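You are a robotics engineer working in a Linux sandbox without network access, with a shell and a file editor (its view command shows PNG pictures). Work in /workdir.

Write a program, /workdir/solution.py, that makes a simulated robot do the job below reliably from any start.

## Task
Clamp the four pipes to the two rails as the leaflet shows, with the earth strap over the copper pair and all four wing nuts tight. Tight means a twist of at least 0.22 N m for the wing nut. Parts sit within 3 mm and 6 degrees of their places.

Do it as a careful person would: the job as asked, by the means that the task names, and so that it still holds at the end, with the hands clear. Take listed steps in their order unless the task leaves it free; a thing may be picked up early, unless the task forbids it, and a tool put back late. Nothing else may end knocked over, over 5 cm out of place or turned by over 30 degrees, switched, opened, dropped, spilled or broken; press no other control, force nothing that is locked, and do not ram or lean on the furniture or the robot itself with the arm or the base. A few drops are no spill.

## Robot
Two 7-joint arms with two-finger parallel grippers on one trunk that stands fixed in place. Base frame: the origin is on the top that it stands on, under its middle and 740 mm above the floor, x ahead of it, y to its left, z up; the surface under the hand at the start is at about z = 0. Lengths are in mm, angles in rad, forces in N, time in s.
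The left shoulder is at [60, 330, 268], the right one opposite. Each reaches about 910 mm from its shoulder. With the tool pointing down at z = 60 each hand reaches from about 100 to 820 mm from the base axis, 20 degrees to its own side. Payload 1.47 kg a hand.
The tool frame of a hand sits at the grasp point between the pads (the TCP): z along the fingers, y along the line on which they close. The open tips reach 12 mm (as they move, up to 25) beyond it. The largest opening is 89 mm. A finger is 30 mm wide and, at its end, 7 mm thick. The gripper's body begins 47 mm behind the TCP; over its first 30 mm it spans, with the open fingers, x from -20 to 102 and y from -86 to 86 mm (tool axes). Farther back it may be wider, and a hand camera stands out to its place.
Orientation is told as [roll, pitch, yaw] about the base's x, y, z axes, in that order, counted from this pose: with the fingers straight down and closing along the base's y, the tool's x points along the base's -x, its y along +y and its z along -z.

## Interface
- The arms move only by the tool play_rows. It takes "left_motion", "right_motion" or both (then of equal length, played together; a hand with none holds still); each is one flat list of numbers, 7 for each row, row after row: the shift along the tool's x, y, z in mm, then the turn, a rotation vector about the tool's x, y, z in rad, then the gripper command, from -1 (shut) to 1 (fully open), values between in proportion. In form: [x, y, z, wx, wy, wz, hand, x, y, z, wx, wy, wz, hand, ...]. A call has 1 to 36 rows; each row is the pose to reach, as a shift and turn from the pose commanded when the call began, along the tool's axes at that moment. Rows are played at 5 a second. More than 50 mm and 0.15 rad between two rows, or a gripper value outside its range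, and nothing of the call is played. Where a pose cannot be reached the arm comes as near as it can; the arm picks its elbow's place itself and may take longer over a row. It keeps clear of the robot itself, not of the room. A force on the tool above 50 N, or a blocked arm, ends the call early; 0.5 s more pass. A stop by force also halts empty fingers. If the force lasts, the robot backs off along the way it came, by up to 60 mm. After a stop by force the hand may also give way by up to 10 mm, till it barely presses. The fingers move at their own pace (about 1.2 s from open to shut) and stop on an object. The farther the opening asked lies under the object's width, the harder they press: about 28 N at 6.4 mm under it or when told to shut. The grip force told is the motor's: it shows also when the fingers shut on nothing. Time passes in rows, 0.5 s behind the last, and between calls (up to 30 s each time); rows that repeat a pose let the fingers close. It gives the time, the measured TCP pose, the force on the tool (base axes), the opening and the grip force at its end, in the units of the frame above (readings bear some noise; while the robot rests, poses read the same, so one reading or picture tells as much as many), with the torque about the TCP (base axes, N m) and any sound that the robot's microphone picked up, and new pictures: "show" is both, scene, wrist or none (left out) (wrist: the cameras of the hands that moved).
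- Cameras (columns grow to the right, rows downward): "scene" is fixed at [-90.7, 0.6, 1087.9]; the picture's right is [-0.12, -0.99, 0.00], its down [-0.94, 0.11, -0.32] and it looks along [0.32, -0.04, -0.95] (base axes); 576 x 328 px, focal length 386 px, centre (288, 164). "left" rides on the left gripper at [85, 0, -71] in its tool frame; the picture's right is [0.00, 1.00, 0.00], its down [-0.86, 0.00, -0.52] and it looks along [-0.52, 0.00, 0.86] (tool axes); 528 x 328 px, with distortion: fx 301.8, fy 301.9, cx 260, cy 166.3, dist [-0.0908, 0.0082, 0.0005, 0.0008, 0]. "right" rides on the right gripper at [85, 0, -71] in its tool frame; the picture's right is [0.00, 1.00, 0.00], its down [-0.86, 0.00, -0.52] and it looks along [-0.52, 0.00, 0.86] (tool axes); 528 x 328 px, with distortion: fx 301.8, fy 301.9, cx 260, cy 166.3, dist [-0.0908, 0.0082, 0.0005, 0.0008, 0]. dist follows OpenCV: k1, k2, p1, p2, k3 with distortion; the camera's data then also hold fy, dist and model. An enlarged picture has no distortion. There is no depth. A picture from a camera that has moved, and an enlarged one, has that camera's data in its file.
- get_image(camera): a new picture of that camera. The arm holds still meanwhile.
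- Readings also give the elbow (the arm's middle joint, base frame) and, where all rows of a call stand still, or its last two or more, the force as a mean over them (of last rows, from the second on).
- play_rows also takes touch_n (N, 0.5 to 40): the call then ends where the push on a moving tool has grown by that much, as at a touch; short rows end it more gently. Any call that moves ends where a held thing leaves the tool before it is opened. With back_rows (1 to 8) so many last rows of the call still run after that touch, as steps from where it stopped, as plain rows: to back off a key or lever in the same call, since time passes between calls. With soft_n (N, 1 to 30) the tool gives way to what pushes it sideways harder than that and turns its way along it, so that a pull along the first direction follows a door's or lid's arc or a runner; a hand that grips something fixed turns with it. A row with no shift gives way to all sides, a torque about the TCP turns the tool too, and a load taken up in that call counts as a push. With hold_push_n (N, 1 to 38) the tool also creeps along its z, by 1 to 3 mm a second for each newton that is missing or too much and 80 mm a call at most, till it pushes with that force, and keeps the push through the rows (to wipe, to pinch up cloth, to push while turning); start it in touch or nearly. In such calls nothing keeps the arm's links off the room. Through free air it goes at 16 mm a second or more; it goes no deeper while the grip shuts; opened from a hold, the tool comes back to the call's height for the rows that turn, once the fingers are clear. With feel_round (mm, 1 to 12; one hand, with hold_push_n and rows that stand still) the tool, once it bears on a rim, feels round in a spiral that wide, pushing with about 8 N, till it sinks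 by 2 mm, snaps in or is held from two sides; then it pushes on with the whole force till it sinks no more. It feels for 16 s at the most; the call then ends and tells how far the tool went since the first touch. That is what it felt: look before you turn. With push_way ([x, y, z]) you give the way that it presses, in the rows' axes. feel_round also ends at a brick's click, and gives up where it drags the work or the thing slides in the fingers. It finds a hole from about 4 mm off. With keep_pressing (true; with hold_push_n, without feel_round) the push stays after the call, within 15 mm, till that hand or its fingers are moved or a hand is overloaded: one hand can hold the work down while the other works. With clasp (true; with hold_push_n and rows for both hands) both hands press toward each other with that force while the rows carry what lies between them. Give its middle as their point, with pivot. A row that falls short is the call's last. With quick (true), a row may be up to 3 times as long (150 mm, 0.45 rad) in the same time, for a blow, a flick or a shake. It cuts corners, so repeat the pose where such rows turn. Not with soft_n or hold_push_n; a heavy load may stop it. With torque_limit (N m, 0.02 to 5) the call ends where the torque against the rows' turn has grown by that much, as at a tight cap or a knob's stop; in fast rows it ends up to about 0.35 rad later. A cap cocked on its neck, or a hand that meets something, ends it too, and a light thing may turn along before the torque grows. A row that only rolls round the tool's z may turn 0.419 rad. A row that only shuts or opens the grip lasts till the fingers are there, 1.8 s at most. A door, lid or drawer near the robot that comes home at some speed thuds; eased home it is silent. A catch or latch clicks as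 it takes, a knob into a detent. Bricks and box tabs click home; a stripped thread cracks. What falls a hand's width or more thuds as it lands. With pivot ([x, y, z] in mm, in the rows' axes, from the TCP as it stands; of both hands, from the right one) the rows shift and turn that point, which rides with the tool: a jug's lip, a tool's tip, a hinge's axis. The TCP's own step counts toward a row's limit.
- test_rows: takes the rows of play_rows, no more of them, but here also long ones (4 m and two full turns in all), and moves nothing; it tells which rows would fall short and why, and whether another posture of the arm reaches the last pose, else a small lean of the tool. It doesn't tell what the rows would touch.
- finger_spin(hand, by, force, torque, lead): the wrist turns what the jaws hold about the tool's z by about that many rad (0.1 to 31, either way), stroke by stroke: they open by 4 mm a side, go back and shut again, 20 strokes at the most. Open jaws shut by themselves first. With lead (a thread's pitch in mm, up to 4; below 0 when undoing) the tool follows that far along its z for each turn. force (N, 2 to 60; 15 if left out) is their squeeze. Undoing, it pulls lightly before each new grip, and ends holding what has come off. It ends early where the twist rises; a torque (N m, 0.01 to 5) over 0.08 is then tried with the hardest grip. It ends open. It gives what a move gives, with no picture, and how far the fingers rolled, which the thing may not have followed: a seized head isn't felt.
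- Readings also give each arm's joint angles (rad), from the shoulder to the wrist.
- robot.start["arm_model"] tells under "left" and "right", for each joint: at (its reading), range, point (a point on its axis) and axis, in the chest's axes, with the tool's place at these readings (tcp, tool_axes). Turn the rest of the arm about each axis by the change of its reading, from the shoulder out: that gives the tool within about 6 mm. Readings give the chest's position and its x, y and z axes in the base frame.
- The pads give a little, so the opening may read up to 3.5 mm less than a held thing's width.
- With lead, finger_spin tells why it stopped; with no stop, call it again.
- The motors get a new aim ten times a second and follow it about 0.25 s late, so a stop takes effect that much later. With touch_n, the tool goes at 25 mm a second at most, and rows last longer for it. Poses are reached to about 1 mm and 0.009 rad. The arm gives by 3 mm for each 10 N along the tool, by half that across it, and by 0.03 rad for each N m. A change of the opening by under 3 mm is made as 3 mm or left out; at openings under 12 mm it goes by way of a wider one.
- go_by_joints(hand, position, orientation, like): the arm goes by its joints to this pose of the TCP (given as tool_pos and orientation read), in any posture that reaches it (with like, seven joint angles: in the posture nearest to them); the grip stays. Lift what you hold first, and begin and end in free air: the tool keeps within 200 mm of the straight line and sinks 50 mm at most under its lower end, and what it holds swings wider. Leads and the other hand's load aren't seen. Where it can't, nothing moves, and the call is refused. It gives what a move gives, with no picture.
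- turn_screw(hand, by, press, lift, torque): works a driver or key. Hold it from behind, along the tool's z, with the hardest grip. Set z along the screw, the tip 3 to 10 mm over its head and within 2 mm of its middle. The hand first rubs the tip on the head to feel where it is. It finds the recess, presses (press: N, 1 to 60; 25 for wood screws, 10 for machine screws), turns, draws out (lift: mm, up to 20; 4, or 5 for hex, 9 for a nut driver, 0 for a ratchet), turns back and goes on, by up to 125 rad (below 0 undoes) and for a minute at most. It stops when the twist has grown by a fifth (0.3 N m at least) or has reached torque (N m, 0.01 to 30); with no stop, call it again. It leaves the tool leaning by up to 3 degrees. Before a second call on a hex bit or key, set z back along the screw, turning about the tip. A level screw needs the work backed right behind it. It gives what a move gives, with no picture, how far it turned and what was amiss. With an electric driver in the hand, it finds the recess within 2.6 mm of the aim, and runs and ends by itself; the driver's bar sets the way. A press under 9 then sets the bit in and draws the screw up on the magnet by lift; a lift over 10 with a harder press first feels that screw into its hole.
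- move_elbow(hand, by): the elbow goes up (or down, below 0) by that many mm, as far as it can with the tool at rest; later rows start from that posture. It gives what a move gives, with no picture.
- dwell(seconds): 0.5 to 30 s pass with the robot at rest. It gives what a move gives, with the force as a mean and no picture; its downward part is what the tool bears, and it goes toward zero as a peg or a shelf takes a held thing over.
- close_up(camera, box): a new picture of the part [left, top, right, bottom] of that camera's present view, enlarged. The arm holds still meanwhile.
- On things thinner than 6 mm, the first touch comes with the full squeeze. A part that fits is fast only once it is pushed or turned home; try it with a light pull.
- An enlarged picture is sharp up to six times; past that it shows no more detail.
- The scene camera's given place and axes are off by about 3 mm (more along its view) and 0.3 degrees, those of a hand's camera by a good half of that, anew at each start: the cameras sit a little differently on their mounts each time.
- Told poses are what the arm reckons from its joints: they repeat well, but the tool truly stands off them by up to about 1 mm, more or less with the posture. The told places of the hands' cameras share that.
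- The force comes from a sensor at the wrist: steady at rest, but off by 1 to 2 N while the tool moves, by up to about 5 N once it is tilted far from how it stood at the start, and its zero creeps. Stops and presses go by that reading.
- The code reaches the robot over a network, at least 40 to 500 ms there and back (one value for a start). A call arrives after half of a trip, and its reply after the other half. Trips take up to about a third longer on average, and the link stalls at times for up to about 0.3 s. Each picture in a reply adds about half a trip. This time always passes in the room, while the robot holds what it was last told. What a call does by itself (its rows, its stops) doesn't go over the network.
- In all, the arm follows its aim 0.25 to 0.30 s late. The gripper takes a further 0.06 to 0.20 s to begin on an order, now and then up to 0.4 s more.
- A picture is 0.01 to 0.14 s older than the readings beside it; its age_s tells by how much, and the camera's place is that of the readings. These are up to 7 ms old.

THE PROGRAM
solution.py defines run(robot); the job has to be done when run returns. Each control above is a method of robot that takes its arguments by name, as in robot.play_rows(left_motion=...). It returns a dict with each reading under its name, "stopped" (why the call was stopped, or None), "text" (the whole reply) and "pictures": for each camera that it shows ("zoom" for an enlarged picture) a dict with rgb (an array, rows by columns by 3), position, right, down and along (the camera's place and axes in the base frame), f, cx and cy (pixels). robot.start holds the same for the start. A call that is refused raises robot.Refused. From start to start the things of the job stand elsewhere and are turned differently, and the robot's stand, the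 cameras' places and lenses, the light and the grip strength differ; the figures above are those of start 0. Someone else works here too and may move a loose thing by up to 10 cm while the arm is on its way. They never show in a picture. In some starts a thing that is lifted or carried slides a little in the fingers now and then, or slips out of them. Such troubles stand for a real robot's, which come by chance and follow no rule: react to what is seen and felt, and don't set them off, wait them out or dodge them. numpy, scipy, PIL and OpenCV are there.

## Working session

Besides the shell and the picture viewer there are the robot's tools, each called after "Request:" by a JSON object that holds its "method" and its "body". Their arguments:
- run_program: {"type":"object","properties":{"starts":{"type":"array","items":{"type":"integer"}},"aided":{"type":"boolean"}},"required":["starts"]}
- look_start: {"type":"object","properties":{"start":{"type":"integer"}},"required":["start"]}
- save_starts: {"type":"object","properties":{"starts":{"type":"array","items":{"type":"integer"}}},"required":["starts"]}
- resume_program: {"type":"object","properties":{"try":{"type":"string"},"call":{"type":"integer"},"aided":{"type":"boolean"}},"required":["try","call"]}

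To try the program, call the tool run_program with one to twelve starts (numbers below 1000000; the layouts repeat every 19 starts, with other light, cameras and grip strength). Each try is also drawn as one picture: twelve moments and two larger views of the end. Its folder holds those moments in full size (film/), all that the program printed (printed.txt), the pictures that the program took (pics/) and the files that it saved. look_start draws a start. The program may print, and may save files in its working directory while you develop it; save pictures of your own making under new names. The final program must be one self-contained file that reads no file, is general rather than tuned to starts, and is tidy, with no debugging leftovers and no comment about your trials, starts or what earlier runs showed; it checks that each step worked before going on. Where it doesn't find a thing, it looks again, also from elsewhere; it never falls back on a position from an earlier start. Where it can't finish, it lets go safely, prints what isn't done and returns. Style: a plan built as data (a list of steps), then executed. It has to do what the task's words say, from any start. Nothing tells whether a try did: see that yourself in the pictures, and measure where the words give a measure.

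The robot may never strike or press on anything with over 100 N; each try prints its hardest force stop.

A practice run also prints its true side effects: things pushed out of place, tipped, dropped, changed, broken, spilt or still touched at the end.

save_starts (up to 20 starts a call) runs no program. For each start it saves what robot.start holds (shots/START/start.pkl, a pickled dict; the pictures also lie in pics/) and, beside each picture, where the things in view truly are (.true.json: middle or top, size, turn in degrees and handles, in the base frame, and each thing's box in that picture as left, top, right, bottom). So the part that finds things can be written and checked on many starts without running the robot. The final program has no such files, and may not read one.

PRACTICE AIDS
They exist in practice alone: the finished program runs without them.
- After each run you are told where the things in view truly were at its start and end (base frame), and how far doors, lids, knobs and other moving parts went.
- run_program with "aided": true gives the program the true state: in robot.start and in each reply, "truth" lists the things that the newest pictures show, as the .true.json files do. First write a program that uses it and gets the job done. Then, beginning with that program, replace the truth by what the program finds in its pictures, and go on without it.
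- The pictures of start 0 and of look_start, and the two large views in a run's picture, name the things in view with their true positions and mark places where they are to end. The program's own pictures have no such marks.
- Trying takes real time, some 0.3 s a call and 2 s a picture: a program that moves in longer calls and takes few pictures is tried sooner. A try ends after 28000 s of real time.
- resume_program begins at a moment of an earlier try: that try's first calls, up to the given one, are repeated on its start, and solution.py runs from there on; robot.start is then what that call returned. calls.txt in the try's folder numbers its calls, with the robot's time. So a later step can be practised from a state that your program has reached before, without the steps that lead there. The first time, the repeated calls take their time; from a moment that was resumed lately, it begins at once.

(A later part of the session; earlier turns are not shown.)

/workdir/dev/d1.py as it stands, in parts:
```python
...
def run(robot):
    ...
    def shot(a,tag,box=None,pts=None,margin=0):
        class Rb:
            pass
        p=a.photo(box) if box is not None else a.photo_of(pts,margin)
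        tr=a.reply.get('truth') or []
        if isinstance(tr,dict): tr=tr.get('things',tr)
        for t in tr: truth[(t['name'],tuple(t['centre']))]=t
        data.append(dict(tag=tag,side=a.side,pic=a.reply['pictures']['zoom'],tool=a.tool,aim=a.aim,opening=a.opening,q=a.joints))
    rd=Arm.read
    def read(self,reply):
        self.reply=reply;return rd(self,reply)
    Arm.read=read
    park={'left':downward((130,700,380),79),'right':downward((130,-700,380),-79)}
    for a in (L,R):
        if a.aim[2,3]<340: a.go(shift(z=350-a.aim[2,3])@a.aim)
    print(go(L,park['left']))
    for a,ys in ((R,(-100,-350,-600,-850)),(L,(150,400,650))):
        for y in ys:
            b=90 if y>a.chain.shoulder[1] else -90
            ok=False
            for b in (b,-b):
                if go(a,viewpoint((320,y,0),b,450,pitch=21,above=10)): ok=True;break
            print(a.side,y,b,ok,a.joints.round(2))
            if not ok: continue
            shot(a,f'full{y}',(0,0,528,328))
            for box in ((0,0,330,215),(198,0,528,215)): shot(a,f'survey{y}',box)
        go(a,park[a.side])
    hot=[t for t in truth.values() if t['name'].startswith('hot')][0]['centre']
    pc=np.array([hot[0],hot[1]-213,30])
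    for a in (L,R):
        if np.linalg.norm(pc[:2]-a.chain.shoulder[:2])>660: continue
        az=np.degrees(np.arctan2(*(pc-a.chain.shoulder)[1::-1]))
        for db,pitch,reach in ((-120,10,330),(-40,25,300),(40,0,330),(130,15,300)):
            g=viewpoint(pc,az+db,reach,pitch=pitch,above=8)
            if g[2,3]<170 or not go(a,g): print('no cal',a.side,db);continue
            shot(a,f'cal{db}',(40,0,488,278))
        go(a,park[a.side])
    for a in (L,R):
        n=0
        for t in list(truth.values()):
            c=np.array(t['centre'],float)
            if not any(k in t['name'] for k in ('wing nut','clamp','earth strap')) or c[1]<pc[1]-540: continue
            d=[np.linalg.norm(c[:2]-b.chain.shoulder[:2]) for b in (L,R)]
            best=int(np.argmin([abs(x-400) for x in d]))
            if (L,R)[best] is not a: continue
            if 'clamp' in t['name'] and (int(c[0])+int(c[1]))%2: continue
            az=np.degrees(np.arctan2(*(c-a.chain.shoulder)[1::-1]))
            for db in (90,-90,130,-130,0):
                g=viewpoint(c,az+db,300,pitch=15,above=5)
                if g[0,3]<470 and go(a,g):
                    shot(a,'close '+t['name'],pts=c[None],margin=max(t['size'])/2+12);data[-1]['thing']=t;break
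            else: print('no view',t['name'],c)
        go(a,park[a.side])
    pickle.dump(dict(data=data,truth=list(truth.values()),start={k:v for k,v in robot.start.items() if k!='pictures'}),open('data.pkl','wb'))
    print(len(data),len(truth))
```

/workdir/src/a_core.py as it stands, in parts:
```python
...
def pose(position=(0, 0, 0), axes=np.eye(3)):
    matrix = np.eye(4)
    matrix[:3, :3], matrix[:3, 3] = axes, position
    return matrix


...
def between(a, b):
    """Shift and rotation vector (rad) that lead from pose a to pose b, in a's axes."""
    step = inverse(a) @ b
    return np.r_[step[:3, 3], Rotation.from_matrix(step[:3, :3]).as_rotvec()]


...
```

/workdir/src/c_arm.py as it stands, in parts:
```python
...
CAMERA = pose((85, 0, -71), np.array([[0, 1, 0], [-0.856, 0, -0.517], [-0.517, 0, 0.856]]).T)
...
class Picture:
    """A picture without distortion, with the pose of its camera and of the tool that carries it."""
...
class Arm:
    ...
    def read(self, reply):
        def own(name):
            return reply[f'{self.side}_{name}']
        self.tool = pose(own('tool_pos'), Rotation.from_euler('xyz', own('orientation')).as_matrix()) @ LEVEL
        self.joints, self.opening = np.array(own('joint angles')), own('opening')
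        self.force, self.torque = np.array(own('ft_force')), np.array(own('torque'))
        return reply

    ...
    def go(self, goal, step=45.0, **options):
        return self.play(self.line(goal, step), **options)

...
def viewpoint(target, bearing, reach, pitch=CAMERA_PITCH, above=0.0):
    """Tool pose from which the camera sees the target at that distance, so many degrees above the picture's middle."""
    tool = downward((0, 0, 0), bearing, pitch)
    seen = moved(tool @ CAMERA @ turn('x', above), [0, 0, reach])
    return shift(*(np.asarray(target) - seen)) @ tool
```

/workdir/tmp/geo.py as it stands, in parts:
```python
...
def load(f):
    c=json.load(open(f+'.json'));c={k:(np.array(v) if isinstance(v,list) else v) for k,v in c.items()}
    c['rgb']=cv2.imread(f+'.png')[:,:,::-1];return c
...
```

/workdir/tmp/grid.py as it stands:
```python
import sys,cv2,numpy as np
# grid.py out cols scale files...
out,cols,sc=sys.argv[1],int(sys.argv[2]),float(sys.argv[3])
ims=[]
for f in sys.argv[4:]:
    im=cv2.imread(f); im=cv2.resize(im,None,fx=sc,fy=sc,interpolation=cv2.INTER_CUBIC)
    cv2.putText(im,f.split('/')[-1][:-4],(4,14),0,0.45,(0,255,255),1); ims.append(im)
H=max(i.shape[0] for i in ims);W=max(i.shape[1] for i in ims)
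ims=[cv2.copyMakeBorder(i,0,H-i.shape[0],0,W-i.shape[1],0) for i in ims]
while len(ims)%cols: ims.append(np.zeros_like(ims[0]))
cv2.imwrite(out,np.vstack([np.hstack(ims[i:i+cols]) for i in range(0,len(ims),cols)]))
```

```bash
cd /workdir && ls runs/021_start6; python3 tmp/grid.py tmp/g.png 6 0.6 $(ls runs/021_start6/pics/*zoom.png | sort); python3 - <<'E'
import pickle,numpy as np
exec(open('src/a_core.py').read()); exec(open('src/b_kin.py').read()); exec(open('src/c_arm.py').read())
np.set_printoptions(precision=2,suppress=True,linewidth=200)
D=pickle.load(open('runs/021_start6/data.pkl','rb'))
for d in D['data'][::3]:
    p=d['pic'];C=pose(p['position'],Rotation.from_matrix(np.array([p['right'],p['down'],p['along']]).T).as_matrix())
    print(d['tag'],d['side'],p['rgb'].shape,p['f'],p['cx'],p['cy'],between(d['tool']@CAMERA,C)*[1,1,1,1000,1000,1000],between(d['aim']@CAMERA,C)*[1,1,1,1000,1000,1000])
E
```

```text
calls.txt
data.pkl
film
film.png
pics
printed.txt
solution.py
full-100 right (328, 528, 3) 269.2 260.1 166.9 [ 0.93  0.02  0.23  0.31 -2.01  1.35] [ 0.5  -0.18  0.58 -0.2  -0.33  2.59]
full-350 right (328, 528, 3) 269.2 260.1 166.9 [-0.75 -0.4   0.37  1.79  0.74  0.09] [-0.5   0.15  0.43  5.27  2.49  0.92]
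full-600 right (328, 528, 3) 269.2 260.1 166.9 [-0.45  0.28  0.41  3.83  0.4   1.07] [-0.3  -0.62  0.19  0.31  2.15  1.9 ]
full-850 right (328, 528, 3) 269.2 260.1 166.9 [ 0.22  1.24 -0.44  7.82 -3.79 -0.46] [ 0.   -0.6   0.09  0.31  0.72  0.92]
full150 left (328, 528, 3) 269.2 260.1 166.9 [-0.31  0.04 -0.44  1.9   1.47 -1.26] [-0.1  -0.73 -0.33  0.39 -1.42 -1.03]
full400 left (328, 528, 3) 269.2 260.1 166.9 [ 0.09 -0.05  0.05 -0.72 -1.94  0.99] [ 0.   -0.25 -0.15 -2.24  0.27 -0.73]
full650 left (328, 528, 3) 269.2 260.1 166.9 [ 0.19  0.55  0.05  1.08 -1.22  0.62] [-0.5   0.29 -0.35 -2.44  0.63  0.86]
cal-120 left (328, 528, 3) 325.6 259.4 197.7 [ 0.26  0.59 -0.08 -0.31 -1.88 -3.27] [-0.42  0.11 -0.09  0.16  1.44 -0.93]
cal-120 right (328, 528, 3) 325.6 259.4 197.7 [-0.91  0.2   0.74  1.01  2.71  1.53] [-0.19 -0.02  0.82  1.48 -0.11  0.64]
cal130 right (328, 528, 3) 325.6 259.4 197.7 [ 0.17 -0.08  0.28 -1.37 -1.1   2.29] [ 0.01  0.15  0.55 -1.17 -1.05  2.14]
close large clamp top right (328, 528, 3) 802.8 265.6 234.4 [ 0.4  -0.54  0.28 -1.64 -0.79  1.48] [ 0.31 -0.34 -0.04  0.56  0.62  3.56]
```

View /workdir/tmp/g.png

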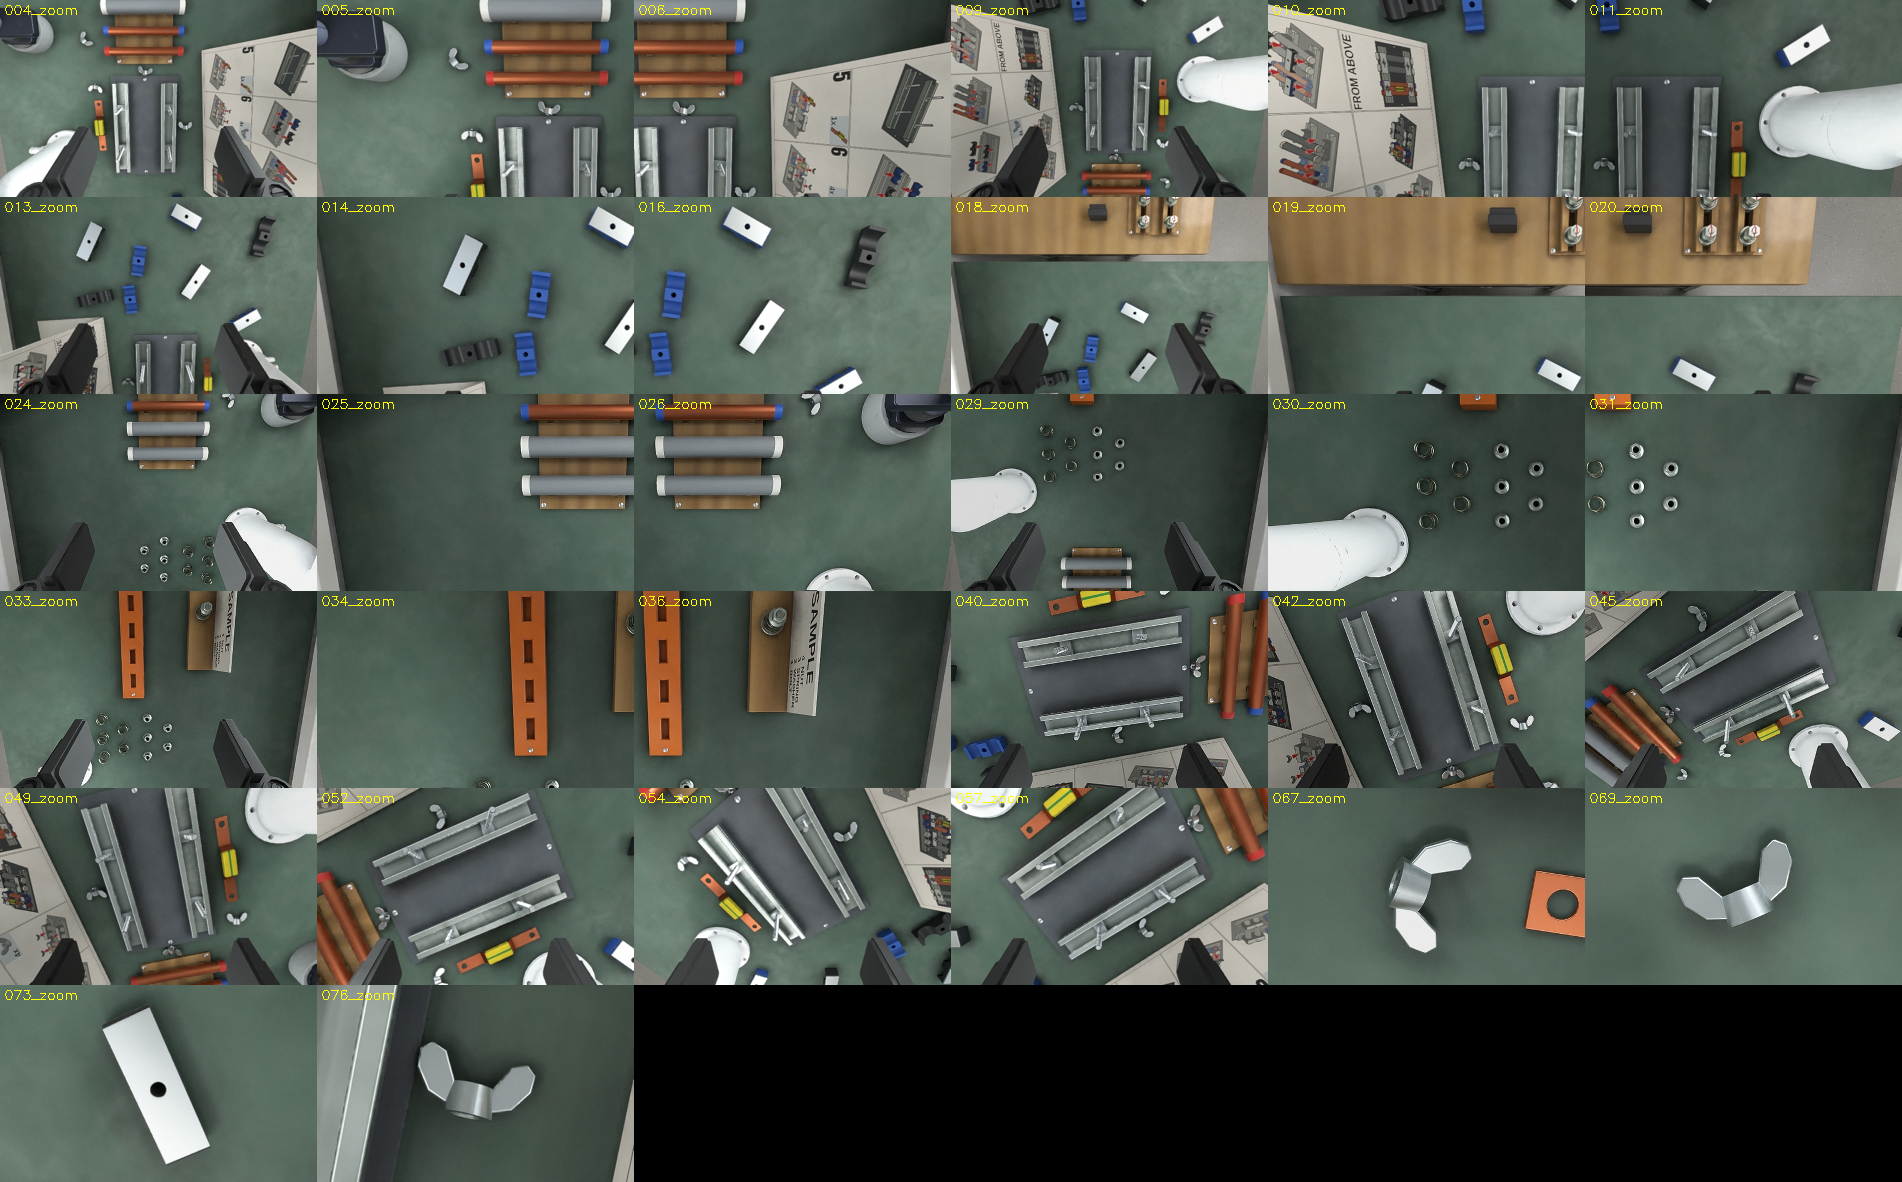

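```bash
cd /workdir && python3 - <<'E'
s=open('dev/d1.py').read()
s=s.replace("((R,(-100,-350,-600,-850)),(L,(150,400,650)))","((R,(-100,-300,-500,-700,-900)),(L,(100,300,500,700)))")
s=s.replace("            print(a.side,y,b,ok,a.joints.round(2))\n            if not ok: continue","            if not ok: print('no survey',y);continue")
s=s.replace("            shot(a,f'full{y}',(0,0,528,328))\n","")
s=s.replace("""            for db in (90,-90,130,-130,0):
                g=viewpoint(c,az+db,300,pitch=15,above=5)""","""            for db,pitch in ((90,15),(-90,15),(130,0),(-130,0),(0,25),(150,-10),(-150,-10),(40,25),(-40,25)):
                g=viewpoint(c,az+db,300,pitch=pitch,above=5)""")
s=s.replace("    print(go(L,park['left']))","    go(L,park['left'])")
s=s.replace("print('no cal',a.side,db);continue","continue")
open('dev/d1.py','w').write(s)
E
cat src/a_core.py src/b_kin.py src/c_arm.py dev/d1.py > solution.py
```

```text
(no output)
```

Request:
{"method": "run_program", "body": {"starts": [0,1,2,3,4,5,7,8,9,10,11,12], "aided": true}}

```text
start 0: the program ran to its end; ended at 116 s after 81 calls; force stops 0; side effects: none; picture: runs/022_start0/film.png
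truly, at the start (base frame, mm): small clamp saddle middle [145.0, -122.0, 11.0], turned 8.0 degrees; small clamp top middle [332.0, -246.0, 11.0], turned 52.0 degrees; hot copper pipe middle [340.0, 203.0, 17.0], turned -90.0 degrees; small clamp saddle middle [230.0, -254.0, 11.0], turned 99.0 degrees; small clamp top middle [41.0, -119.0, 11.0], turned 77.0 degrees; cold copper pipe middle [340.0, 253.0, 17.0], turned -90.0 degrees; large clamp saddle middle [177.0, -467.0, 14.0], turned 122.0 degrees; large clamp top middle [374.0, -441.0, 13.0], turned -74.0 degrees; waste pipe middle [340.0, 308.0, 22.0], turned -90.0 degrees; large clamp saddle middle [248.0, -374.0, 14.0], turned -88.0 degrees; large clamp top middle [442.0, -229.0, 13.0], turned 57.0 degrees; waste pipe middle [340.0, 369.0, 22.0], turned -90.0 degrees; earth strap middle [180.0, 234.0, 10.0], turned -71.0 degrees; wing nut middle [421.0, 158.0, 7.0], turned -168.0 degrees; wing nut middle [451.0, 27.0, 7.0], turned 34.0 degrees; wing nut middle [29.0, -238.0, 7.0], turned 116.0 degrees
truly, at the end (base frame, mm): small clamp saddle middle [145.0, -122.0, 11.0], turned 8.0 degrees; small clamp top middle [332.0, -246.0, 11.0], turned 52.0 degrees; hot copper pipe middle [340.0, 203.0, 17.0], turned -90.0 degrees; small clamp saddle middle [230.0, -254.0, 11.0], turned 99.0 degrees; small clamp top middle [41.0, -119.0, 11.0], turned 77.0 degrees; cold copper pipe middle [340.0, 253.0, 17.0], turned -90.0 degrees; large clamp saddle middle [177.0, -467.0, 14.0], turned 122.0 degrees; large clamp top middle [374.0, -441.0, 13.0], turned -74.0 degrees; waste pipe middle [340.0, 308.0, 22.0], turned -90.0 degrees; large clamp saddle middle [248.0, -374.0, 14.0], turned -88.0 degrees; large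 clamp top middle [442.0, -229.0, 13.0], turned 57.0 degrees; waste pipe middle [340.0, 369.0, 22.0], turned -90.0 degrees; earth strap middle [180.0, 234.0, 10.0], turned -71.0 degrees; wing nut middle [421.0, 158.0, 7.0], turned -168.0 degrees; wing nut middle [83.0, -11.0, 7.0], turned -56.0 degrees; wing nut middle [451.0, 27.0, 7.0], turned 34.0 degrees
36 17

start 1: the program ran to its end; ended at 108 s after 92 calls; force stops 0; side effects: none; picture: runs/022_start1/film.png
truly, at the start (base frame, mm): small clamp saddle middle [116.0, 172.0, 11.0], turned 14.0 degrees; small clamp top middle [116.0, 45.0, 11.0], turned 92.0 degrees; hot copper pipe middle [340.0, 403.0, 17.0], turned -90.0 degrees; small clamp saddle middle [86.0, -111.0, 11.0], turned 77.0 degrees; small clamp top middle [469.0, -119.0, 11.0], turned 47.0 degrees; cold copper pipe middle [340.0, 453.0, 17.0], turned -90.0 degrees; large clamp saddle middle [383.0, -41.0, 14.0], turned 112.0 degrees; large clamp top middle [564.0, -143.0, 13.0], turned -96.0 degrees; waste pipe middle [340.0, 508.0, 22.0], turned -90.0 degrees; large clamp saddle middle [452.0, -278.0, 14.0], turned 135.0 degrees; large clamp top middle [253.0, -107.0, 13.0], turned 117.0 degrees; waste pipe middle [340.0, 569.0, 22.0], turned -90.0 degrees; earth strap middle [143.0, 450.0, 10.0], turned 166.0 degrees; wing nut middle [139.0, 249.0, 7.0], turned -74.0 degrees; leaflet middle [633.0, 221.0, 133.0], turned -80.0 degrees
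truly, at the end (base frame, mm): small clamp saddle middle [116.0, 172.0, 11.0], turned 14.0 degrees; small clamp top middle [116.0, 45.0, 11.0], turned 92.0 degrees; hot copper pipe middle [340.0, 403.0, 17.0], turned -90.0 degrees; small clamp saddle middle [86.0, -111.0, 11.0], turned 77.0 degrees; small clamp top middle [469.0, -119.0, 11.0], turned 47.0 degrees; cold copper pipe middle [340.0, 453.0, 17.0], turned -90.0 degrees; large clamp saddle middle [383.0, -41.0, 14.0], turned 112.0 degrees; large clamp top middle [564.0, -143.0, 13.0], turned -96.0 degrees; waste pipe middle [340.0, 508.0, 22.0], turned -90.0 degrees; large clamp saddle middle [452.0, -278.0, 14.0], turned 135.0 degrees; large clamp top middle [253.0, -107.0, 13.0], turned 117.0 degrees; waste pipe middle [340.0, 569.0, 22.0], turned -90.0 degrees; wing nut middle [185.0, 103.0, 7.0], turned -147.0 degrees; wing nut middle [139.0, 249.0, 7.0], turned -74.0 degrees; connector channel middle [170.0, -785.0, 12.0], turned -92.0 degrees; lock bolt middle [212.0, -566.0, 32.0], turned -90.0 degrees
no view earth strap [143. 450.  10.]
no view wing nut [160. 306.   7.]
34 24

start 2: the program ran to its end; ended at 99 s after 75 calls; force stops 0; side effects: none; picture: runs/022_start2/film.png
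truly, at the start (base frame, mm): small clamp saddle middle [153.0, 9.0, 11.0], turned 77.0 degrees; small clamp top middle [540.0, -45.0, 11.0], turned -38.0 degrees; hot copper pipe middle [340.0, 403.0, 17.0], turned -90.0 degrees; small clamp saddle middle [219.0, -183.0, 11.0], turned -22.0 degrees; small clamp top middle [286.0, -32.0, 11.0], turned 51.0 degrees; cold copper pipe middle [340.0, 453.0, 17.0], turned -90.0 degrees; large clamp saddle middle [441.0, -56.0, 14.0], turned 108.0 degrees; large clamp top middle [610.0, -132.0, 13.0], turned -8.0 degrees; waste pipe middle [340.0, 508.0, 22.0], turned -90.0 degrees; large clamp saddle middle [309.0, -302.0, 14.0], turned -31.0 degrees; large clamp top middle [426.0, -242.0, 13.0], turned 120.0 degrees; waste pipe middle [340.0, 569.0, 22.0], turned -90.0 degrees; earth strap middle [141.0, 485.0, 10.0], turned -66.0 degrees; wing nut middle [170.0, 112.0, 7.0], turned 152.0 degrees; wing nut middle [109.0, 167.0, 7.0], turned 28.0 degrees; wing nut middle [191.0, 257.0, 7.0], turned -173.0 degrees
truly, at the end (base frame, mm): small clamp saddle middle [153.0, 9.0, 11.0], turned 77.0 degrees; small clamp top middle [540.0, -45.0, 11.0], turned -38.0 degrees; hot copper pipe middle [340.0, 403.0, 17.0], turned -90.0 degrees; small clamp saddle middle [219.0, -183.0, 11.0], turned -22.0 degrees; small clamp top middle [286.0, -32.0, 11.0], turned 51.0 degrees; cold copper pipe middle [340.0, 453.0, 17.0], turned -90.0 degrees; large clamp saddle middle [441.0, -56.0, 14.0], turned 108.0 degrees; large clamp top middle [610.0, -132.0, 13.0], turned -8.0 degrees; waste pipe middle [340.0, 508.0, 22.0], turned -90.0 degrees; large clamp saddle middle [309.0, -302.0, 14.0], turned -31.0 degrees; large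 clamp top middle [426.0, -242.0, 13.0], turned 120.0 degrees; waste pipe middle [340.0, 569.0, 22.0], turned -90.0 degrees; earth strap middle [141.0, 485.0, 10.0], turned -66.0 degrees; wing nut middle [170.0, 112.0, 7.0], turned 152.0 degrees; wing nut middle [191.0, 257.0, 7.0], turned -173.0 degrees; wing nut middle [212.0, 16.0, 7.0], turned -67.0 degrees
no view large clamp top [ 610. -132.   13.]
34 16

start 3: the program ran to its end; ended at 98 s after 65 calls; force stops 0; side effects: none; picture: runs/022_start3/film.png
truly, at the start (base frame, mm): small clamp saddle middle [361.0, -427.0, 11.0], turned -91.0 degrees; small clamp top middle [106.0, -33.0, 11.0], turned 27.0 degrees; hot copper pipe middle [340.0, 203.0, 17.0], turned -90.0 degrees; small clamp saddle middle [178.0, -170.0, 11.0], turned -100.0 degrees; small clamp top middle [474.0, -243.0, 11.0], turned -82.0 degrees; cold copper pipe middle [340.0, 253.0, 17.0], turned -90.0 degrees; large clamp saddle middle [208.0, -319.0, 14.0], turned 15.0 degrees; large clamp top middle [543.0, -322.0, 13.0], turned -77.0 degrees; waste pipe middle [340.0, 308.0, 22.0], turned -90.0 degrees; large clamp saddle middle [179.0, -456.0, 14.0], turned 165.0 degrees; large clamp top middle [439.0, -400.0, 13.0], turned 132.0 degrees; waste pipe middle [340.0, 369.0, 22.0], turned -90.0 degrees; earth strap middle [72.0, 144.0, 10.0], turned -104.0 degrees; wing nut middle [309.0, 151.0, 7.0], turned -65.0 degrees; wing nut middle [444.0, 159.0, 7.0], turned 16.0 degrees; wing nut middle [199.0, -78.0, 7.0], turned -53.0 degrees
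truly, at the end (base frame, mm): small clamp saddle middle [361.0, -427.0, 11.0], turned -91.0 degrees; small clamp top middle [106.0, -33.0, 11.0], turned 27.0 degrees; hot copper pipe middle [340.0, 203.0, 17.0], turned -90.0 degrees; small clamp saddle middle [178.0, -170.0, 11.0], turned -100.0 degrees; small clamp top middle [474.0, -243.0, 11.0], turned -82.0 degrees; cold copper pipe middle [340.0, 253.0, 17.0], turned -90.0 degrees; large clamp saddle middle [208.0, -319.0, 14.0], turned 15.0 degrees; large clamp top middle [543.0, -322.0, 13.0], turned -77.0 degrees; waste pipe middle [340.0, 308.0, 22.0], turned -90.0 degrees; large clamp saddle middle [179.0, -456.0, 14.0], turned 165.0 degrees; large clamp top middle [439.0, -400.0, 13.0], turned 132.0 degrees; waste pipe middle [340.0, 369.0, 22.0], turned -90.0 degrees; earth strap middle [72.0, 144.0, 10.0], turned -104.0 degrees; wing nut middle [309.0, 151.0, 7.0], turned -65.0 degrees; wing nut middle [444.0, 159.0, 7.0], turned 16.0 degrees; wing nut middle [199.0, -78.0, 7.0], turned -53.0 degrees
32 16

start 4: the program ran to its end; ended at 101 s after 72 calls; force stops 0; side effects: none; picture: runs/022_start4/film.png
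truly, at the start (base frame, mm): small clamp saddle middle [86.0, 109.0, 11.0], turned 177.0 degrees; small clamp top middle [244.0, -19.0, 11.0], turned 97.0 degrees; hot copper pipe middle [340.0, 403.0, 17.0], turned -90.0 degrees; small clamp top middle [186.0, -203.0, 11.0], turned -86.0 degrees; cold copper pipe middle [340.0, 453.0, 17.0], turned -90.0 degrees; large clamp saddle middle [140.0, -26.0, 14.0], turned -99.0 degrees; large clamp top middle [403.0, -199.0, 13.0], turned -85.0 degrees; waste pipe middle [340.0, 508.0, 22.0], turned -90.0 degrees; large clamp saddle middle [334.0, -250.0, 14.0], turned -114.0 degrees; large clamp top middle [527.0, -92.0, 13.0], turned -22.0 degrees; waste pipe middle [340.0, 569.0, 22.0], turned -90.0 degrees; earth strap middle [99.0, 559.0, 10.0], turned -8.0 degrees; wing nut middle [174.0, 133.0, 7.0], turned 62.0 degrees; wing nut middle [468.0, 254.0, 7.0], turned 159.0 degrees; wing nut middle [76.0, 222.0, 7.0], turned 93.0 degrees; leaflet middle [643.0, 188.0, 133.0], turned -86.0 degrees
truly, at the end (base frame, mm): small clamp saddle middle [86.0, 109.0, 11.0], turned 177.0 degrees; small clamp top middle [244.0, -19.0, 11.0], turned 97.0 degrees; hot copper pipe middle [340.0, 403.0, 17.0], turned -90.0 degrees; small clamp saddle middle [174.0, 213.0, 11.0], turned 149.0 degrees; small clamp top middle [186.0, -203.0, 11.0], turned -86.0 degrees; cold copper pipe middle [340.0, 453.0, 17.0], turned -90.0 degrees; large clamp saddle middle [140.0, -26.0, 14.0], turned -99.0 degrees; large clamp top middle [403.0, -199.0, 13.0], turned -85.0 degrees; waste pipe middle [340.0, 508.0, 22.0], turned -90.0 degrees; large clamp saddle middle [334.0, -250.0, 14.0], turned -114.0 degrees; large clamp top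 middle [527.0, -92.0, 13.0], turned -22.0 degrees; waste pipe middle [340.0, 569.0, 22.0], turned -90.0 degrees; earth strap middle [99.0, 559.0, 10.0], turned -8.0 degrees; wing nut middle [174.0, 133.0, 7.0], turned 62.0 degrees; wing nut middle [468.0, 254.0, 7.0], turned 159.0 degrees; wing nut middle [76.0, 222.0, 7.0], turned 93.0 degrees
34 23

start 5: the program ran to its end; ended at 107 s after 82 calls; force stops 0; side effects: none; picture: runs/022_start5/film.png
truly, at the start (base frame, mm): small clamp saddle middle [94.0, 88.0, 11.0], turned 179.0 degrees; small clamp top middle [143.0, -33.0, 11.0], turned -49.0 degrees; hot copper pipe middle [340.0, 303.0, 17.0], turned -90.0 degrees; small clamp saddle middle [238.0, -129.0, 11.0], turned -36.0 degrees; small clamp top middle [614.0, -203.0, 11.0], turned -65.0 degrees; cold copper pipe middle [340.0, 353.0, 17.0], turned -90.0 degrees; large clamp saddle middle [103.0, -153.0, 14.0], turned -60.0 degrees; large clamp top middle [380.0, -107.0, 13.0], turned 170.0 degrees; waste pipe middle [340.0, 408.0, 22.0], turned -90.0 degrees; large clamp saddle middle [251.0, -381.0, 14.0], turned -97.0 degrees; large clamp top middle [407.0, -324.0, 13.0], turned 108.0 degrees; waste pipe middle [340.0, 469.0, 22.0], turned -90.0 degrees; earth strap middle [150.0, 248.0, 10.0], turned -4.0 degrees; wing nut middle [35.0, 176.0, 7.0], turned -54.0 degrees; wing nut middle [135.0, 175.0, 7.0], turned 30.0 degrees; wing nut middle [447.0, 4.0, 7.0], turned -2.0 degrees
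truly, at the end (base frame, mm): small clamp saddle middle [94.0, 88.0, 11.0], turned 179.0 degrees; small clamp top middle [143.0, -33.0, 11.0], turned -49.0 degrees; hot copper pipe middle [340.0, 303.0, 17.0], turned -90.0 degrees; small clamp saddle middle [238.0, -129.0, 11.0], turned -36.0 degrees; small clamp top middle [614.0, -203.0, 11.0], turned -65.0 degrees; cold copper pipe middle [340.0, 353.0, 17.0], turned -90.0 degrees; large clamp saddle middle [103.0, -153.0, 14.0], turned -60.0 degrees; large clamp top middle [380.0, -107.0, 13.0], turned 170.0 degrees; waste pipe middle [340.0, 408.0, 22.0], turned -90.0 degrees; large clamp saddle middle [251.0, -381.0, 14.0], turned -97.0 degrees; large clamp top middle [407.0, -324.0, 13.0], turned 108.0 degrees; waste pipe middle [340.0, 469.0, 22.0], turned -90.0 degrees; earth strap middle [150.0, 248.0, 10.0], turned -4.0 degrees; wing nut middle [35.0, 176.0, 7.0], turned -54.0 degrees; wing nut middle [135.0, 175.0, 7.0], turned 30.0 degrees; wing nut middle [447.0, 4.0, 7.0], turned -2.0 degrees
no view wing nut [ 82. 415.   7.]
34 17

start 7: the program ran to its end; ended at 123 s after 74 calls; force stops 0; side effects: none; picture: runs/022_start7/film.png
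truly, at the start (base frame, mm): small clamp saddle middle [112.0, -30.0, 11.0], turned 10.0 degrees; small clamp top middle [395.0, -168.0, 11.0], turned 168.0 degrees; hot copper pipe middle [340.0, 303.0, 17.0], turned -90.0 degrees; small clamp saddle middle [523.0, -280.0, 11.0], turned -125.0 degrees; small clamp top middle [440.0, -98.0, 11.0], turned -151.0 degrees; cold copper pipe middle [340.0, 353.0, 17.0], turned -90.0 degrees; large clamp saddle middle [233.0, -318.0, 14.0], turned -91.0 degrees; large clamp top middle [297.0, -244.0, 13.0], turned 99.0 degrees; waste pipe middle [340.0, 408.0, 22.0], turned -90.0 degrees; large clamp saddle middle [149.0, -141.0, 14.0], turned 99.0 degrees; large clamp top middle [404.0, -266.0, 13.0], turned 23.0 degrees; waste pipe middle [340.0, 469.0, 22.0], turned -90.0 degrees; earth strap middle [171.0, 489.0, 10.0], turned 73.0 degrees; wing nut middle [166.0, 364.0, 7.0], turned 126.0 degrees; wing nut middle [290.0, -111.0, 7.0], turned 130.0 degrees; wing nut middle [129.0, 39.0, 7.0], turned 33.0 degrees
truly, at the end (base frame, mm): small clamp saddle middle [112.0, -30.0, 11.0], turned 10.0 degrees; small clamp top middle [395.0, -168.0, 11.0], turned 168.0 degrees; hot copper pipe middle [340.0, 303.0, 17.0], turned -90.0 degrees; small clamp saddle middle [523.0, -280.0, 11.0], turned -125.0 degrees; small clamp top middle [440.0, -98.0, 11.0], turned -151.0 degrees; cold copper pipe middle [340.0, 353.0, 17.0], turned -90.0 degrees; large clamp saddle middle [233.0, -318.0, 14.0], turned -91.0 degrees; large clamp top middle [297.0, -244.0, 13.0], turned 99.0 degrees; waste pipe middle [340.0, 408.0, 22.0], turned -90.0 degrees; large clamp saddle middle [149.0, -141.0, 14.0], turned 99.0 degrees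; large clamp top middle [404.0, -266.0, 13.0], turned 23.0 degrees; waste pipe middle [340.0, 469.0, 22.0], turned -90.0 degrees; earth strap middle [171.0, 489.0, 10.0], turned 73.0 degrees; wing nut middle [166.0, 364.0, 7.0], turned 126.0 degrees; wing nut middle [290.0, -111.0, 7.0], turned 130.0 degrees; wing nut middle [129.0, 39.0, 7.0], turned 33.0 degrees
no view wing nut [166. 364.   7.]
33 16

start 8: the program ran to its end; ended at 108 s after 79 calls; force stops 0; side effects: none; picture: runs/022_start8/film.png
truly, at the start (base frame, mm): small clamp saddle middle [196.0, -202.0, 11.0], turned -94.0 degrees; small clamp top middle [281.0, -536.0, 11.0], turned 137.0 degrees; hot copper pipe middle [340.0, 103.0, 17.0], turned -90.0 degrees; small clamp saddle middle [421.0, -578.0, 11.0], turned 156.0 degrees; small clamp top middle [450.0, -301.0, 11.0], turned -29.0 degrees; cold copper pipe middle [340.0, 153.0, 17.0], turned -90.0 degrees; large clamp saddle middle [220.0, -391.0, 14.0], turned 154.0 degrees; large clamp top middle [327.0, -359.0, 13.0], turned -75.0 degrees; waste pipe middle [340.0, 208.0, 22.0], turned -90.0 degrees; large clamp saddle middle [582.0, -450.0, 14.0], turned 40.0 degrees; large clamp top middle [415.0, -409.0, 13.0], turned -99.0 degrees; waste pipe middle [340.0, 269.0, 22.0], turned -90.0 degrees; earth strap middle [124.0, 112.0, 10.0], turned 136.0 degrees; wing nut middle [42.0, -230.0, 7.0], turned -128.0 degrees; leaflet middle [641.0, -96.0, 133.0], turned -90.0 degrees; lock bolt middle [278.0, -814.0, 32.0], turned -90.0 degrees
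truly, at the end (base frame, mm): small clamp saddle middle [196.0, -202.0, 11.0], turned -94.0 degrees; small clamp top middle [281.0, -536.0, 11.0], turned 137.0 degrees; hot copper pipe middle [340.0, 103.0, 17.0], turned -90.0 degrees; small clamp saddle middle [421.0, -578.0, 11.0], turned 156.0 degrees; small clamp top middle [450.0, -301.0, 11.0], turned -29.0 degrees; cold copper pipe middle [340.0, 153.0, 17.0], turned -90.0 degrees; large clamp saddle middle [220.0, -391.0, 14.0], turned 154.0 degrees; large clamp top middle [327.0, -359.0, 13.0], turned -75.0 degrees; waste pipe middle [340.0, 208.0, 22.0], turned -90.0 degrees; large clamp saddle middle [582.0, -450.0, 14.0], turned 40.0 degrees; large clamp top middle [415.0, -409.0, 13.0], turned -99.0 degrees; waste pipe middle [340.0, 269.0, 22.0], turned -90.0 degrees; earth strap middle [124.0, 112.0, 10.0], turned 136.0 degrees; wing nut middle [42.0, -230.0, 7.0], turned -128.0 degrees; wing nut middle [153.0, -74.0, 7.0], turned -42.0 degrees; wing nut middle [86.0, -76.0, 7.0], turned -148.0 degrees
no view large clamp saddle [ 582. -450.   14.]
no view wing nut [  93. -442.    7.]
33 27

start 9: the program ran to its end; ended at 101 s after 73 calls; force stops 0; side effects: none; picture: runs/022_start9/film.png
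truly, at the start (base frame, mm): small clamp saddle middle [180.0, 115.0, 11.0], turned 111.0 degrees; small clamp top middle [222.0, -105.0, 11.0], turned -35.0 degrees; hot copper pipe middle [340.0, 403.0, 17.0], turned -90.0 degrees; small clamp saddle middle [111.0, 103.0, 11.0], turned -77.0 degrees; small clamp top middle [104.0, -141.0, 11.0], turned -32.0 degrees; cold copper pipe middle [340.0, 453.0, 17.0], turned -90.0 degrees; large clamp saddle middle [209.0, -2.0, 14.0], turned -7.0 degrees; large clamp top middle [354.0, -140.0, 13.0], turned -79.0 degrees; waste pipe middle [340.0, 508.0, 22.0], turned -90.0 degrees; large clamp saddle middle [203.0, -288.0, 14.0], turned 175.0 degrees; large clamp top middle [495.0, -170.0, 13.0], turned 11.0 degrees; waste pipe middle [340.0, 569.0, 22.0], turned -90.0 degrees; earth strap middle [148.0, 487.0, 10.0], turned -133.0 degrees; wing nut middle [476.0, 219.0, 7.0], turned -172.0 degrees; wing nut middle [421.0, -97.0, 7.0], turned -130.0 degrees; leaflet middle [614.0, 103.0, 133.0], turned -91.0 degrees
truly, at the end (base frame, mm): small clamp saddle middle [180.0, 115.0, 11.0], turned 111.0 degrees; small clamp top middle [222.0, -105.0, 11.0], turned -35.0 degrees; hot copper pipe middle [340.0, 403.0, 17.0], turned -90.0 degrees; small clamp saddle middle [111.0, 103.0, 11.0], turned -77.0 degrees; small clamp top middle [104.0, -141.0, 11.0], turned -32.0 degrees; cold copper pipe middle [340.0, 453.0, 17.0], turned -90.0 degrees; large clamp saddle middle [209.0, -2.0, 14.0], turned -7.0 degrees; large clamp top middle [354.0, -140.0, 13.0], turned -79.0 degrees; waste pipe middle [340.0, 508.0, 22.0], turned -90.0 degrees; large clamp saddle middle [203.0, -288.0, 14.0], turned 175.0 degrees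; large clamp top middle [495.0, -170.0, 13.0], turned 11.0 degrees; waste pipe middle [340.0, 569.0, 22.0], turned -90.0 degrees; wing nut middle [193.0, 234.0, 7.0], turned 6.0 degrees; wing nut middle [476.0, 219.0, 7.0], turned -172.0 degrees; wing nut middle [129.0, 246.0, 7.0], turned -162.0 degrees; connector channel middle [170.0, -785.0, 12.0], turned -92.0 degrees
33 23

start 10: the program ran to its end; ended at 104 s after 71 calls; force stops 0; side effects: none; picture: runs/022_start10/film.png
truly, at the start (base frame, mm): small clamp saddle middle [424.0, -291.0, 11.0], turned 22.0 degrees; small clamp top middle [324.0, -285.0, 11.0], turned -54.0 degrees; hot copper pipe middle [340.0, 153.0, 17.0], turned -90.0 degrees; small clamp top middle [310.0, -393.0, 11.0], turned -138.0 degrees; cold copper pipe middle [340.0, 203.0, 17.0], turned -90.0 degrees; large clamp saddle middle [264.0, -515.0, 14.0], turned 126.0 degrees; large clamp top middle [540.0, -326.0, 13.0], turned -127.0 degrees; waste pipe middle [340.0, 258.0, 22.0], turned -90.0 degrees; large clamp saddle middle [207.0, -379.0, 14.0], turned -131.0 degrees; large clamp top middle [410.0, -421.0, 13.0], turned -86.0 degrees; waste pipe middle [340.0, 319.0, 22.0], turned -90.0 degrees; wing nut middle [488.0, 11.0, 7.0], turned 100.0 degrees; wing nut middle [83.0, -146.0, 7.0], turned 8.0 degrees; wing nut middle [125.0, -59.0, 7.0], turned 17.0 degrees; wing nut middle [460.0, -89.0, 7.0], turned 76.0 degrees; leaflet middle [648.0, -43.0, 133.0], turned -85.0 degrees
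truly, at the end (base frame, mm): small clamp saddle middle [424.0, -291.0, 11.0], turned 22.0 degrees; small clamp top middle [324.0, -285.0, 11.0], turned -54.0 degrees; hot copper pipe middle [340.0, 153.0, 17.0], turned -90.0 degrees; small clamp saddle middle [165.0, -157.0, 11.0], turned -90.0 degrees; small clamp top middle [310.0, -393.0, 11.0], turned -138.0 degrees; cold copper pipe middle [340.0, 203.0, 17.0], turned -90.0 degrees; large clamp saddle middle [264.0, -515.0, 14.0], turned 126.0 degrees; large clamp top middle [540.0, -326.0, 13.0], turned -127.0 degrees; waste pipe middle [340.0, 258.0, 22.0], turned -90.0 degrees; large clamp saddle middle [207.0, -379.0, 14.0], turned -131.0 degrees; large clamp top middle [410.0, -421.0, 13.0], turned -86.0 degrees; waste pipe middle [340.0, 319.0, 22.0], turned -90.0 degrees; earth strap middle [135.0, 210.0, 10.0], turned -105.0 degrees; wing nut middle [488.0, 11.0, 7.0], turned 100.0 degrees; wing nut middle [83.0, -146.0, 7.0], turned 8.0 degrees; wing nut middle [125.0, -59.0, 7.0], turned 17.0 degrees
34 22

start 11: the program ran to its end; ended at 100 s after 73 calls; force stops 0; side effects: none; picture: runs/022_start11/film.png
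truly, at the start (base frame, mm): small clamp top middle [216.0, -286.0, 11.0], turned 44.0 degrees; hot copper pipe middle [340.0, 403.0, 17.0], turned -90.0 degrees; small clamp saddle middle [308.0, 5.0, 11.0], turned -33.0 degrees; small clamp top middle [413.0, -72.0, 11.0], turned -53.0 degrees; cold copper pipe middle [340.0, 453.0, 17.0], turned -90.0 degrees; large clamp saddle middle [120.0, -75.0, 14.0], turned 45.0 degrees; large clamp top middle [378.0, -174.0, 13.0], turned -41.0 degrees; waste pipe middle [340.0, 508.0, 22.0], turned -90.0 degrees; large clamp saddle middle [219.0, -116.0, 14.0], turned -62.0 degrees; large clamp top middle [495.0, -96.0, 13.0], turned -104.0 degrees; waste pipe middle [340.0, 569.0, 22.0], turned -90.0 degrees; earth strap middle [201.0, 350.0, 10.0], turned 86.0 degrees; wing nut middle [170.0, 492.0, 7.0], turned 36.0 degrees; wing nut middle [467.0, 338.0, 7.0], turned 95.0 degrees; wing nut middle [479.0, 108.0, 7.0], turned 112.0 degrees; wing nut middle [143.0, 127.0, 7.0], turned 95.0 degrees
truly, at the end (base frame, mm): small clamp top middle [216.0, -286.0, 11.0], turned 44.0 degrees; hot copper pipe middle [340.0, 403.0, 17.0], turned -90.0 degrees; small clamp saddle middle [308.0, 5.0, 11.0], turned -33.0 degrees; small clamp top middle [413.0, -72.0, 11.0], turned -53.0 degrees; cold copper pipe middle [340.0, 453.0, 17.0], turned -90.0 degrees; large clamp saddle middle [120.0, -75.0, 14.0], turned 45.0 degrees; large clamp top middle [378.0, -174.0, 13.0], turned -41.0 degrees; waste pipe middle [340.0, 508.0, 22.0], turned -90.0 degrees; large clamp saddle middle [219.0, -116.0, 14.0], turned -62.0 degrees; large clamp top middle [495.0, -96.0, 13.0], turned -104.0 degrees; waste pipe middle [340.0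, 569.0, 22.0], turned -90.0 degrees; wing nut middle [170.0, 492.0, 7.0], turned 36.0 degrees; wing nut middle [467.0, 338.0, 7.0], turned 95.0 degrees; wing nut middle [479.0, 108.0, 7.0], turned 112.0 degrees; wing nut middle [143.0, 127.0, 7.0], turned 95.0 degrees; connector channel middle [170.0, -785.0, 12.0], turned -92.0 degrees
no view earth strap [201. 350.  10.]
32 17

start 12: the program ran to its end; ended at 112 s after 77 calls; force stops 0; side effects: none; picture: runs/022_start12/film.png
truly, at the start (base frame, mm): small clamp saddle middle [440.0, -332.0, 11.0], turned -50.0 degrees; small clamp top middle [299.0, -592.0, 11.0], turned -13.0 degrees; hot copper pipe middle [340.0, 103.0, 17.0], turned -90.0 degrees; small clamp saddle middle [318.0, -321.0, 11.0], turned -72.0 degrees; small clamp top middle [465.0, -187.0, 11.0], turned 104.0 degrees; cold copper pipe middle [340.0, 153.0, 17.0], turned -90.0 degrees; large clamp saddle middle [253.0, -359.0, 14.0], turned -89.0 degrees; large clamp top middle [115.0, -436.0, 13.0], turned 31.0 degrees; waste pipe middle [340.0, 208.0, 22.0], turned -90.0 degrees; large clamp saddle middle [254.0, -457.0, 14.0], turned -26.0 degrees; large clamp top middle [565.0, -404.0, 13.0], turned 79.0 degrees; waste pipe middle [340.0, 269.0, 22.0], turned -90.0 degrees; earth strap middle [82.0, 180.0, 10.0], turned -18.0 degrees; wing nut middle [85.0, -118.0, 7.0], turned 1.0 degrees; leaflet middle [608.0, -18.0, 133.0], turned -92.0 degrees; lock bolt middle [212.0, -814.0, 32.0], turned -90.0 degrees
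truly, at the end (base frame, mm): small clamp saddle middle [440.0, -332.0, 11.0], turned -50.0 degrees; small clamp top middle [299.0, -592.0, 11.0], turned -13.0 degrees; hot copper pipe middle [340.0, 103.0, 17.0], turned -90.0 degrees; small clamp saddle middle [318.0, -321.0, 11.0], turned -72.0 degrees; small clamp top middle [465.0, -187.0, 11.0], turned 104.0 degrees; cold copper pipe middle [340.0, 153.0, 17.0], turned -90.0 degrees; large clamp saddle middle [253.0, -359.0, 14.0], turned -89.0 degrees; large clamp top middle [115.0, -436.0, 13.0], turned 31.0 degrees; waste pipe middle [340.0, 208.0, 22.0], turned -90.0 degrees; large clamp saddle middle [254.0, -457.0, 14.0], turned -26.0 degrees; large clamp top middle [565.0, -404.0, 13.0], turned 79.0 degrees; waste pipe middle [340.0, 269.0, 22.0], turned -90.0 degrees; earth strap middle [82.0, 180.0, 10.0], turned -18.0 degrees; wing nut middle [181.0, -35.0, 7.0], turned -173.0 degrees; wing nut middle [173.0, -302.0, 7.0], turned 44.0 degrees; wing nut middle [118.0, -64.0, 7.0], turned -2.0 degrees
no view wing nut [ 173. -302.    7.]
33 26
```

```bash
cd /workdir && cat > tmp/ds.py <<'E'
import pickle,glob,sys,numpy as np,cv2
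np.set_printoptions(precision=2,suppress=True,linewidth=200)
for f in sorted(glob.glob('/workdir/src/[a-z]_*.py')): exec(compile(open(f).read(),f,'exec'))
def dataset(s):
    f=sorted(glob.glob(f'/workdir/runs/*_start{s}/data.pkl'))[-1]
    D=pickle.load(open(f,'rb'))
    for d in D['data']: d['P']=Picture(d['pic'],d['tool'],d['opening'])
    return D
def montage(ims,cols,out='/workdir/tmp/g.png',sc=1):
    ims=[cv2.resize(i,None,fx=sc,fy=sc,interpolation=cv2.INTER_AREA if sc<1 else cv2.INTER_CUBIC) for i in ims]
    H=max(i.shape[0] for i in ims);W=max(i.shape[1] for i in ims)
    ims=[cv2.copyMakeBorder(i,0,H-i.shape[0],0,W-i.shape[1],0) for i in ims]
    while len(ims)%cols: ims.append(np.zeros_like(ims[0]))
    cv2.imwrite(out,np.vstack([np.hstack(ims[i:i+cols]) for i in range(0,len(ims),cols)])[:,:,::-1])
E
python3 - <<'E'
exec(open('/workdir/tmp/ds.py').read())
ims=[]
want=['close earth strap']*3+['close small clamp saddle','close large clamp saddle','close large clamp top','cal-40','cal40','cal-120']
for s in (0,2,3,4,5,7,8):
    got=set()
    for d in dataset(s)['data']:
        if d['tag'] in want and d['tag'] not in got and not (d['tag'].startswith('cal') and any(g.startswith('cal') for g in got)): want.remove(d['tag']);got.add(d['tag']);ims.append(d['P'].rgb)
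montage(ims,3)
E
```

```text
(no output)
```

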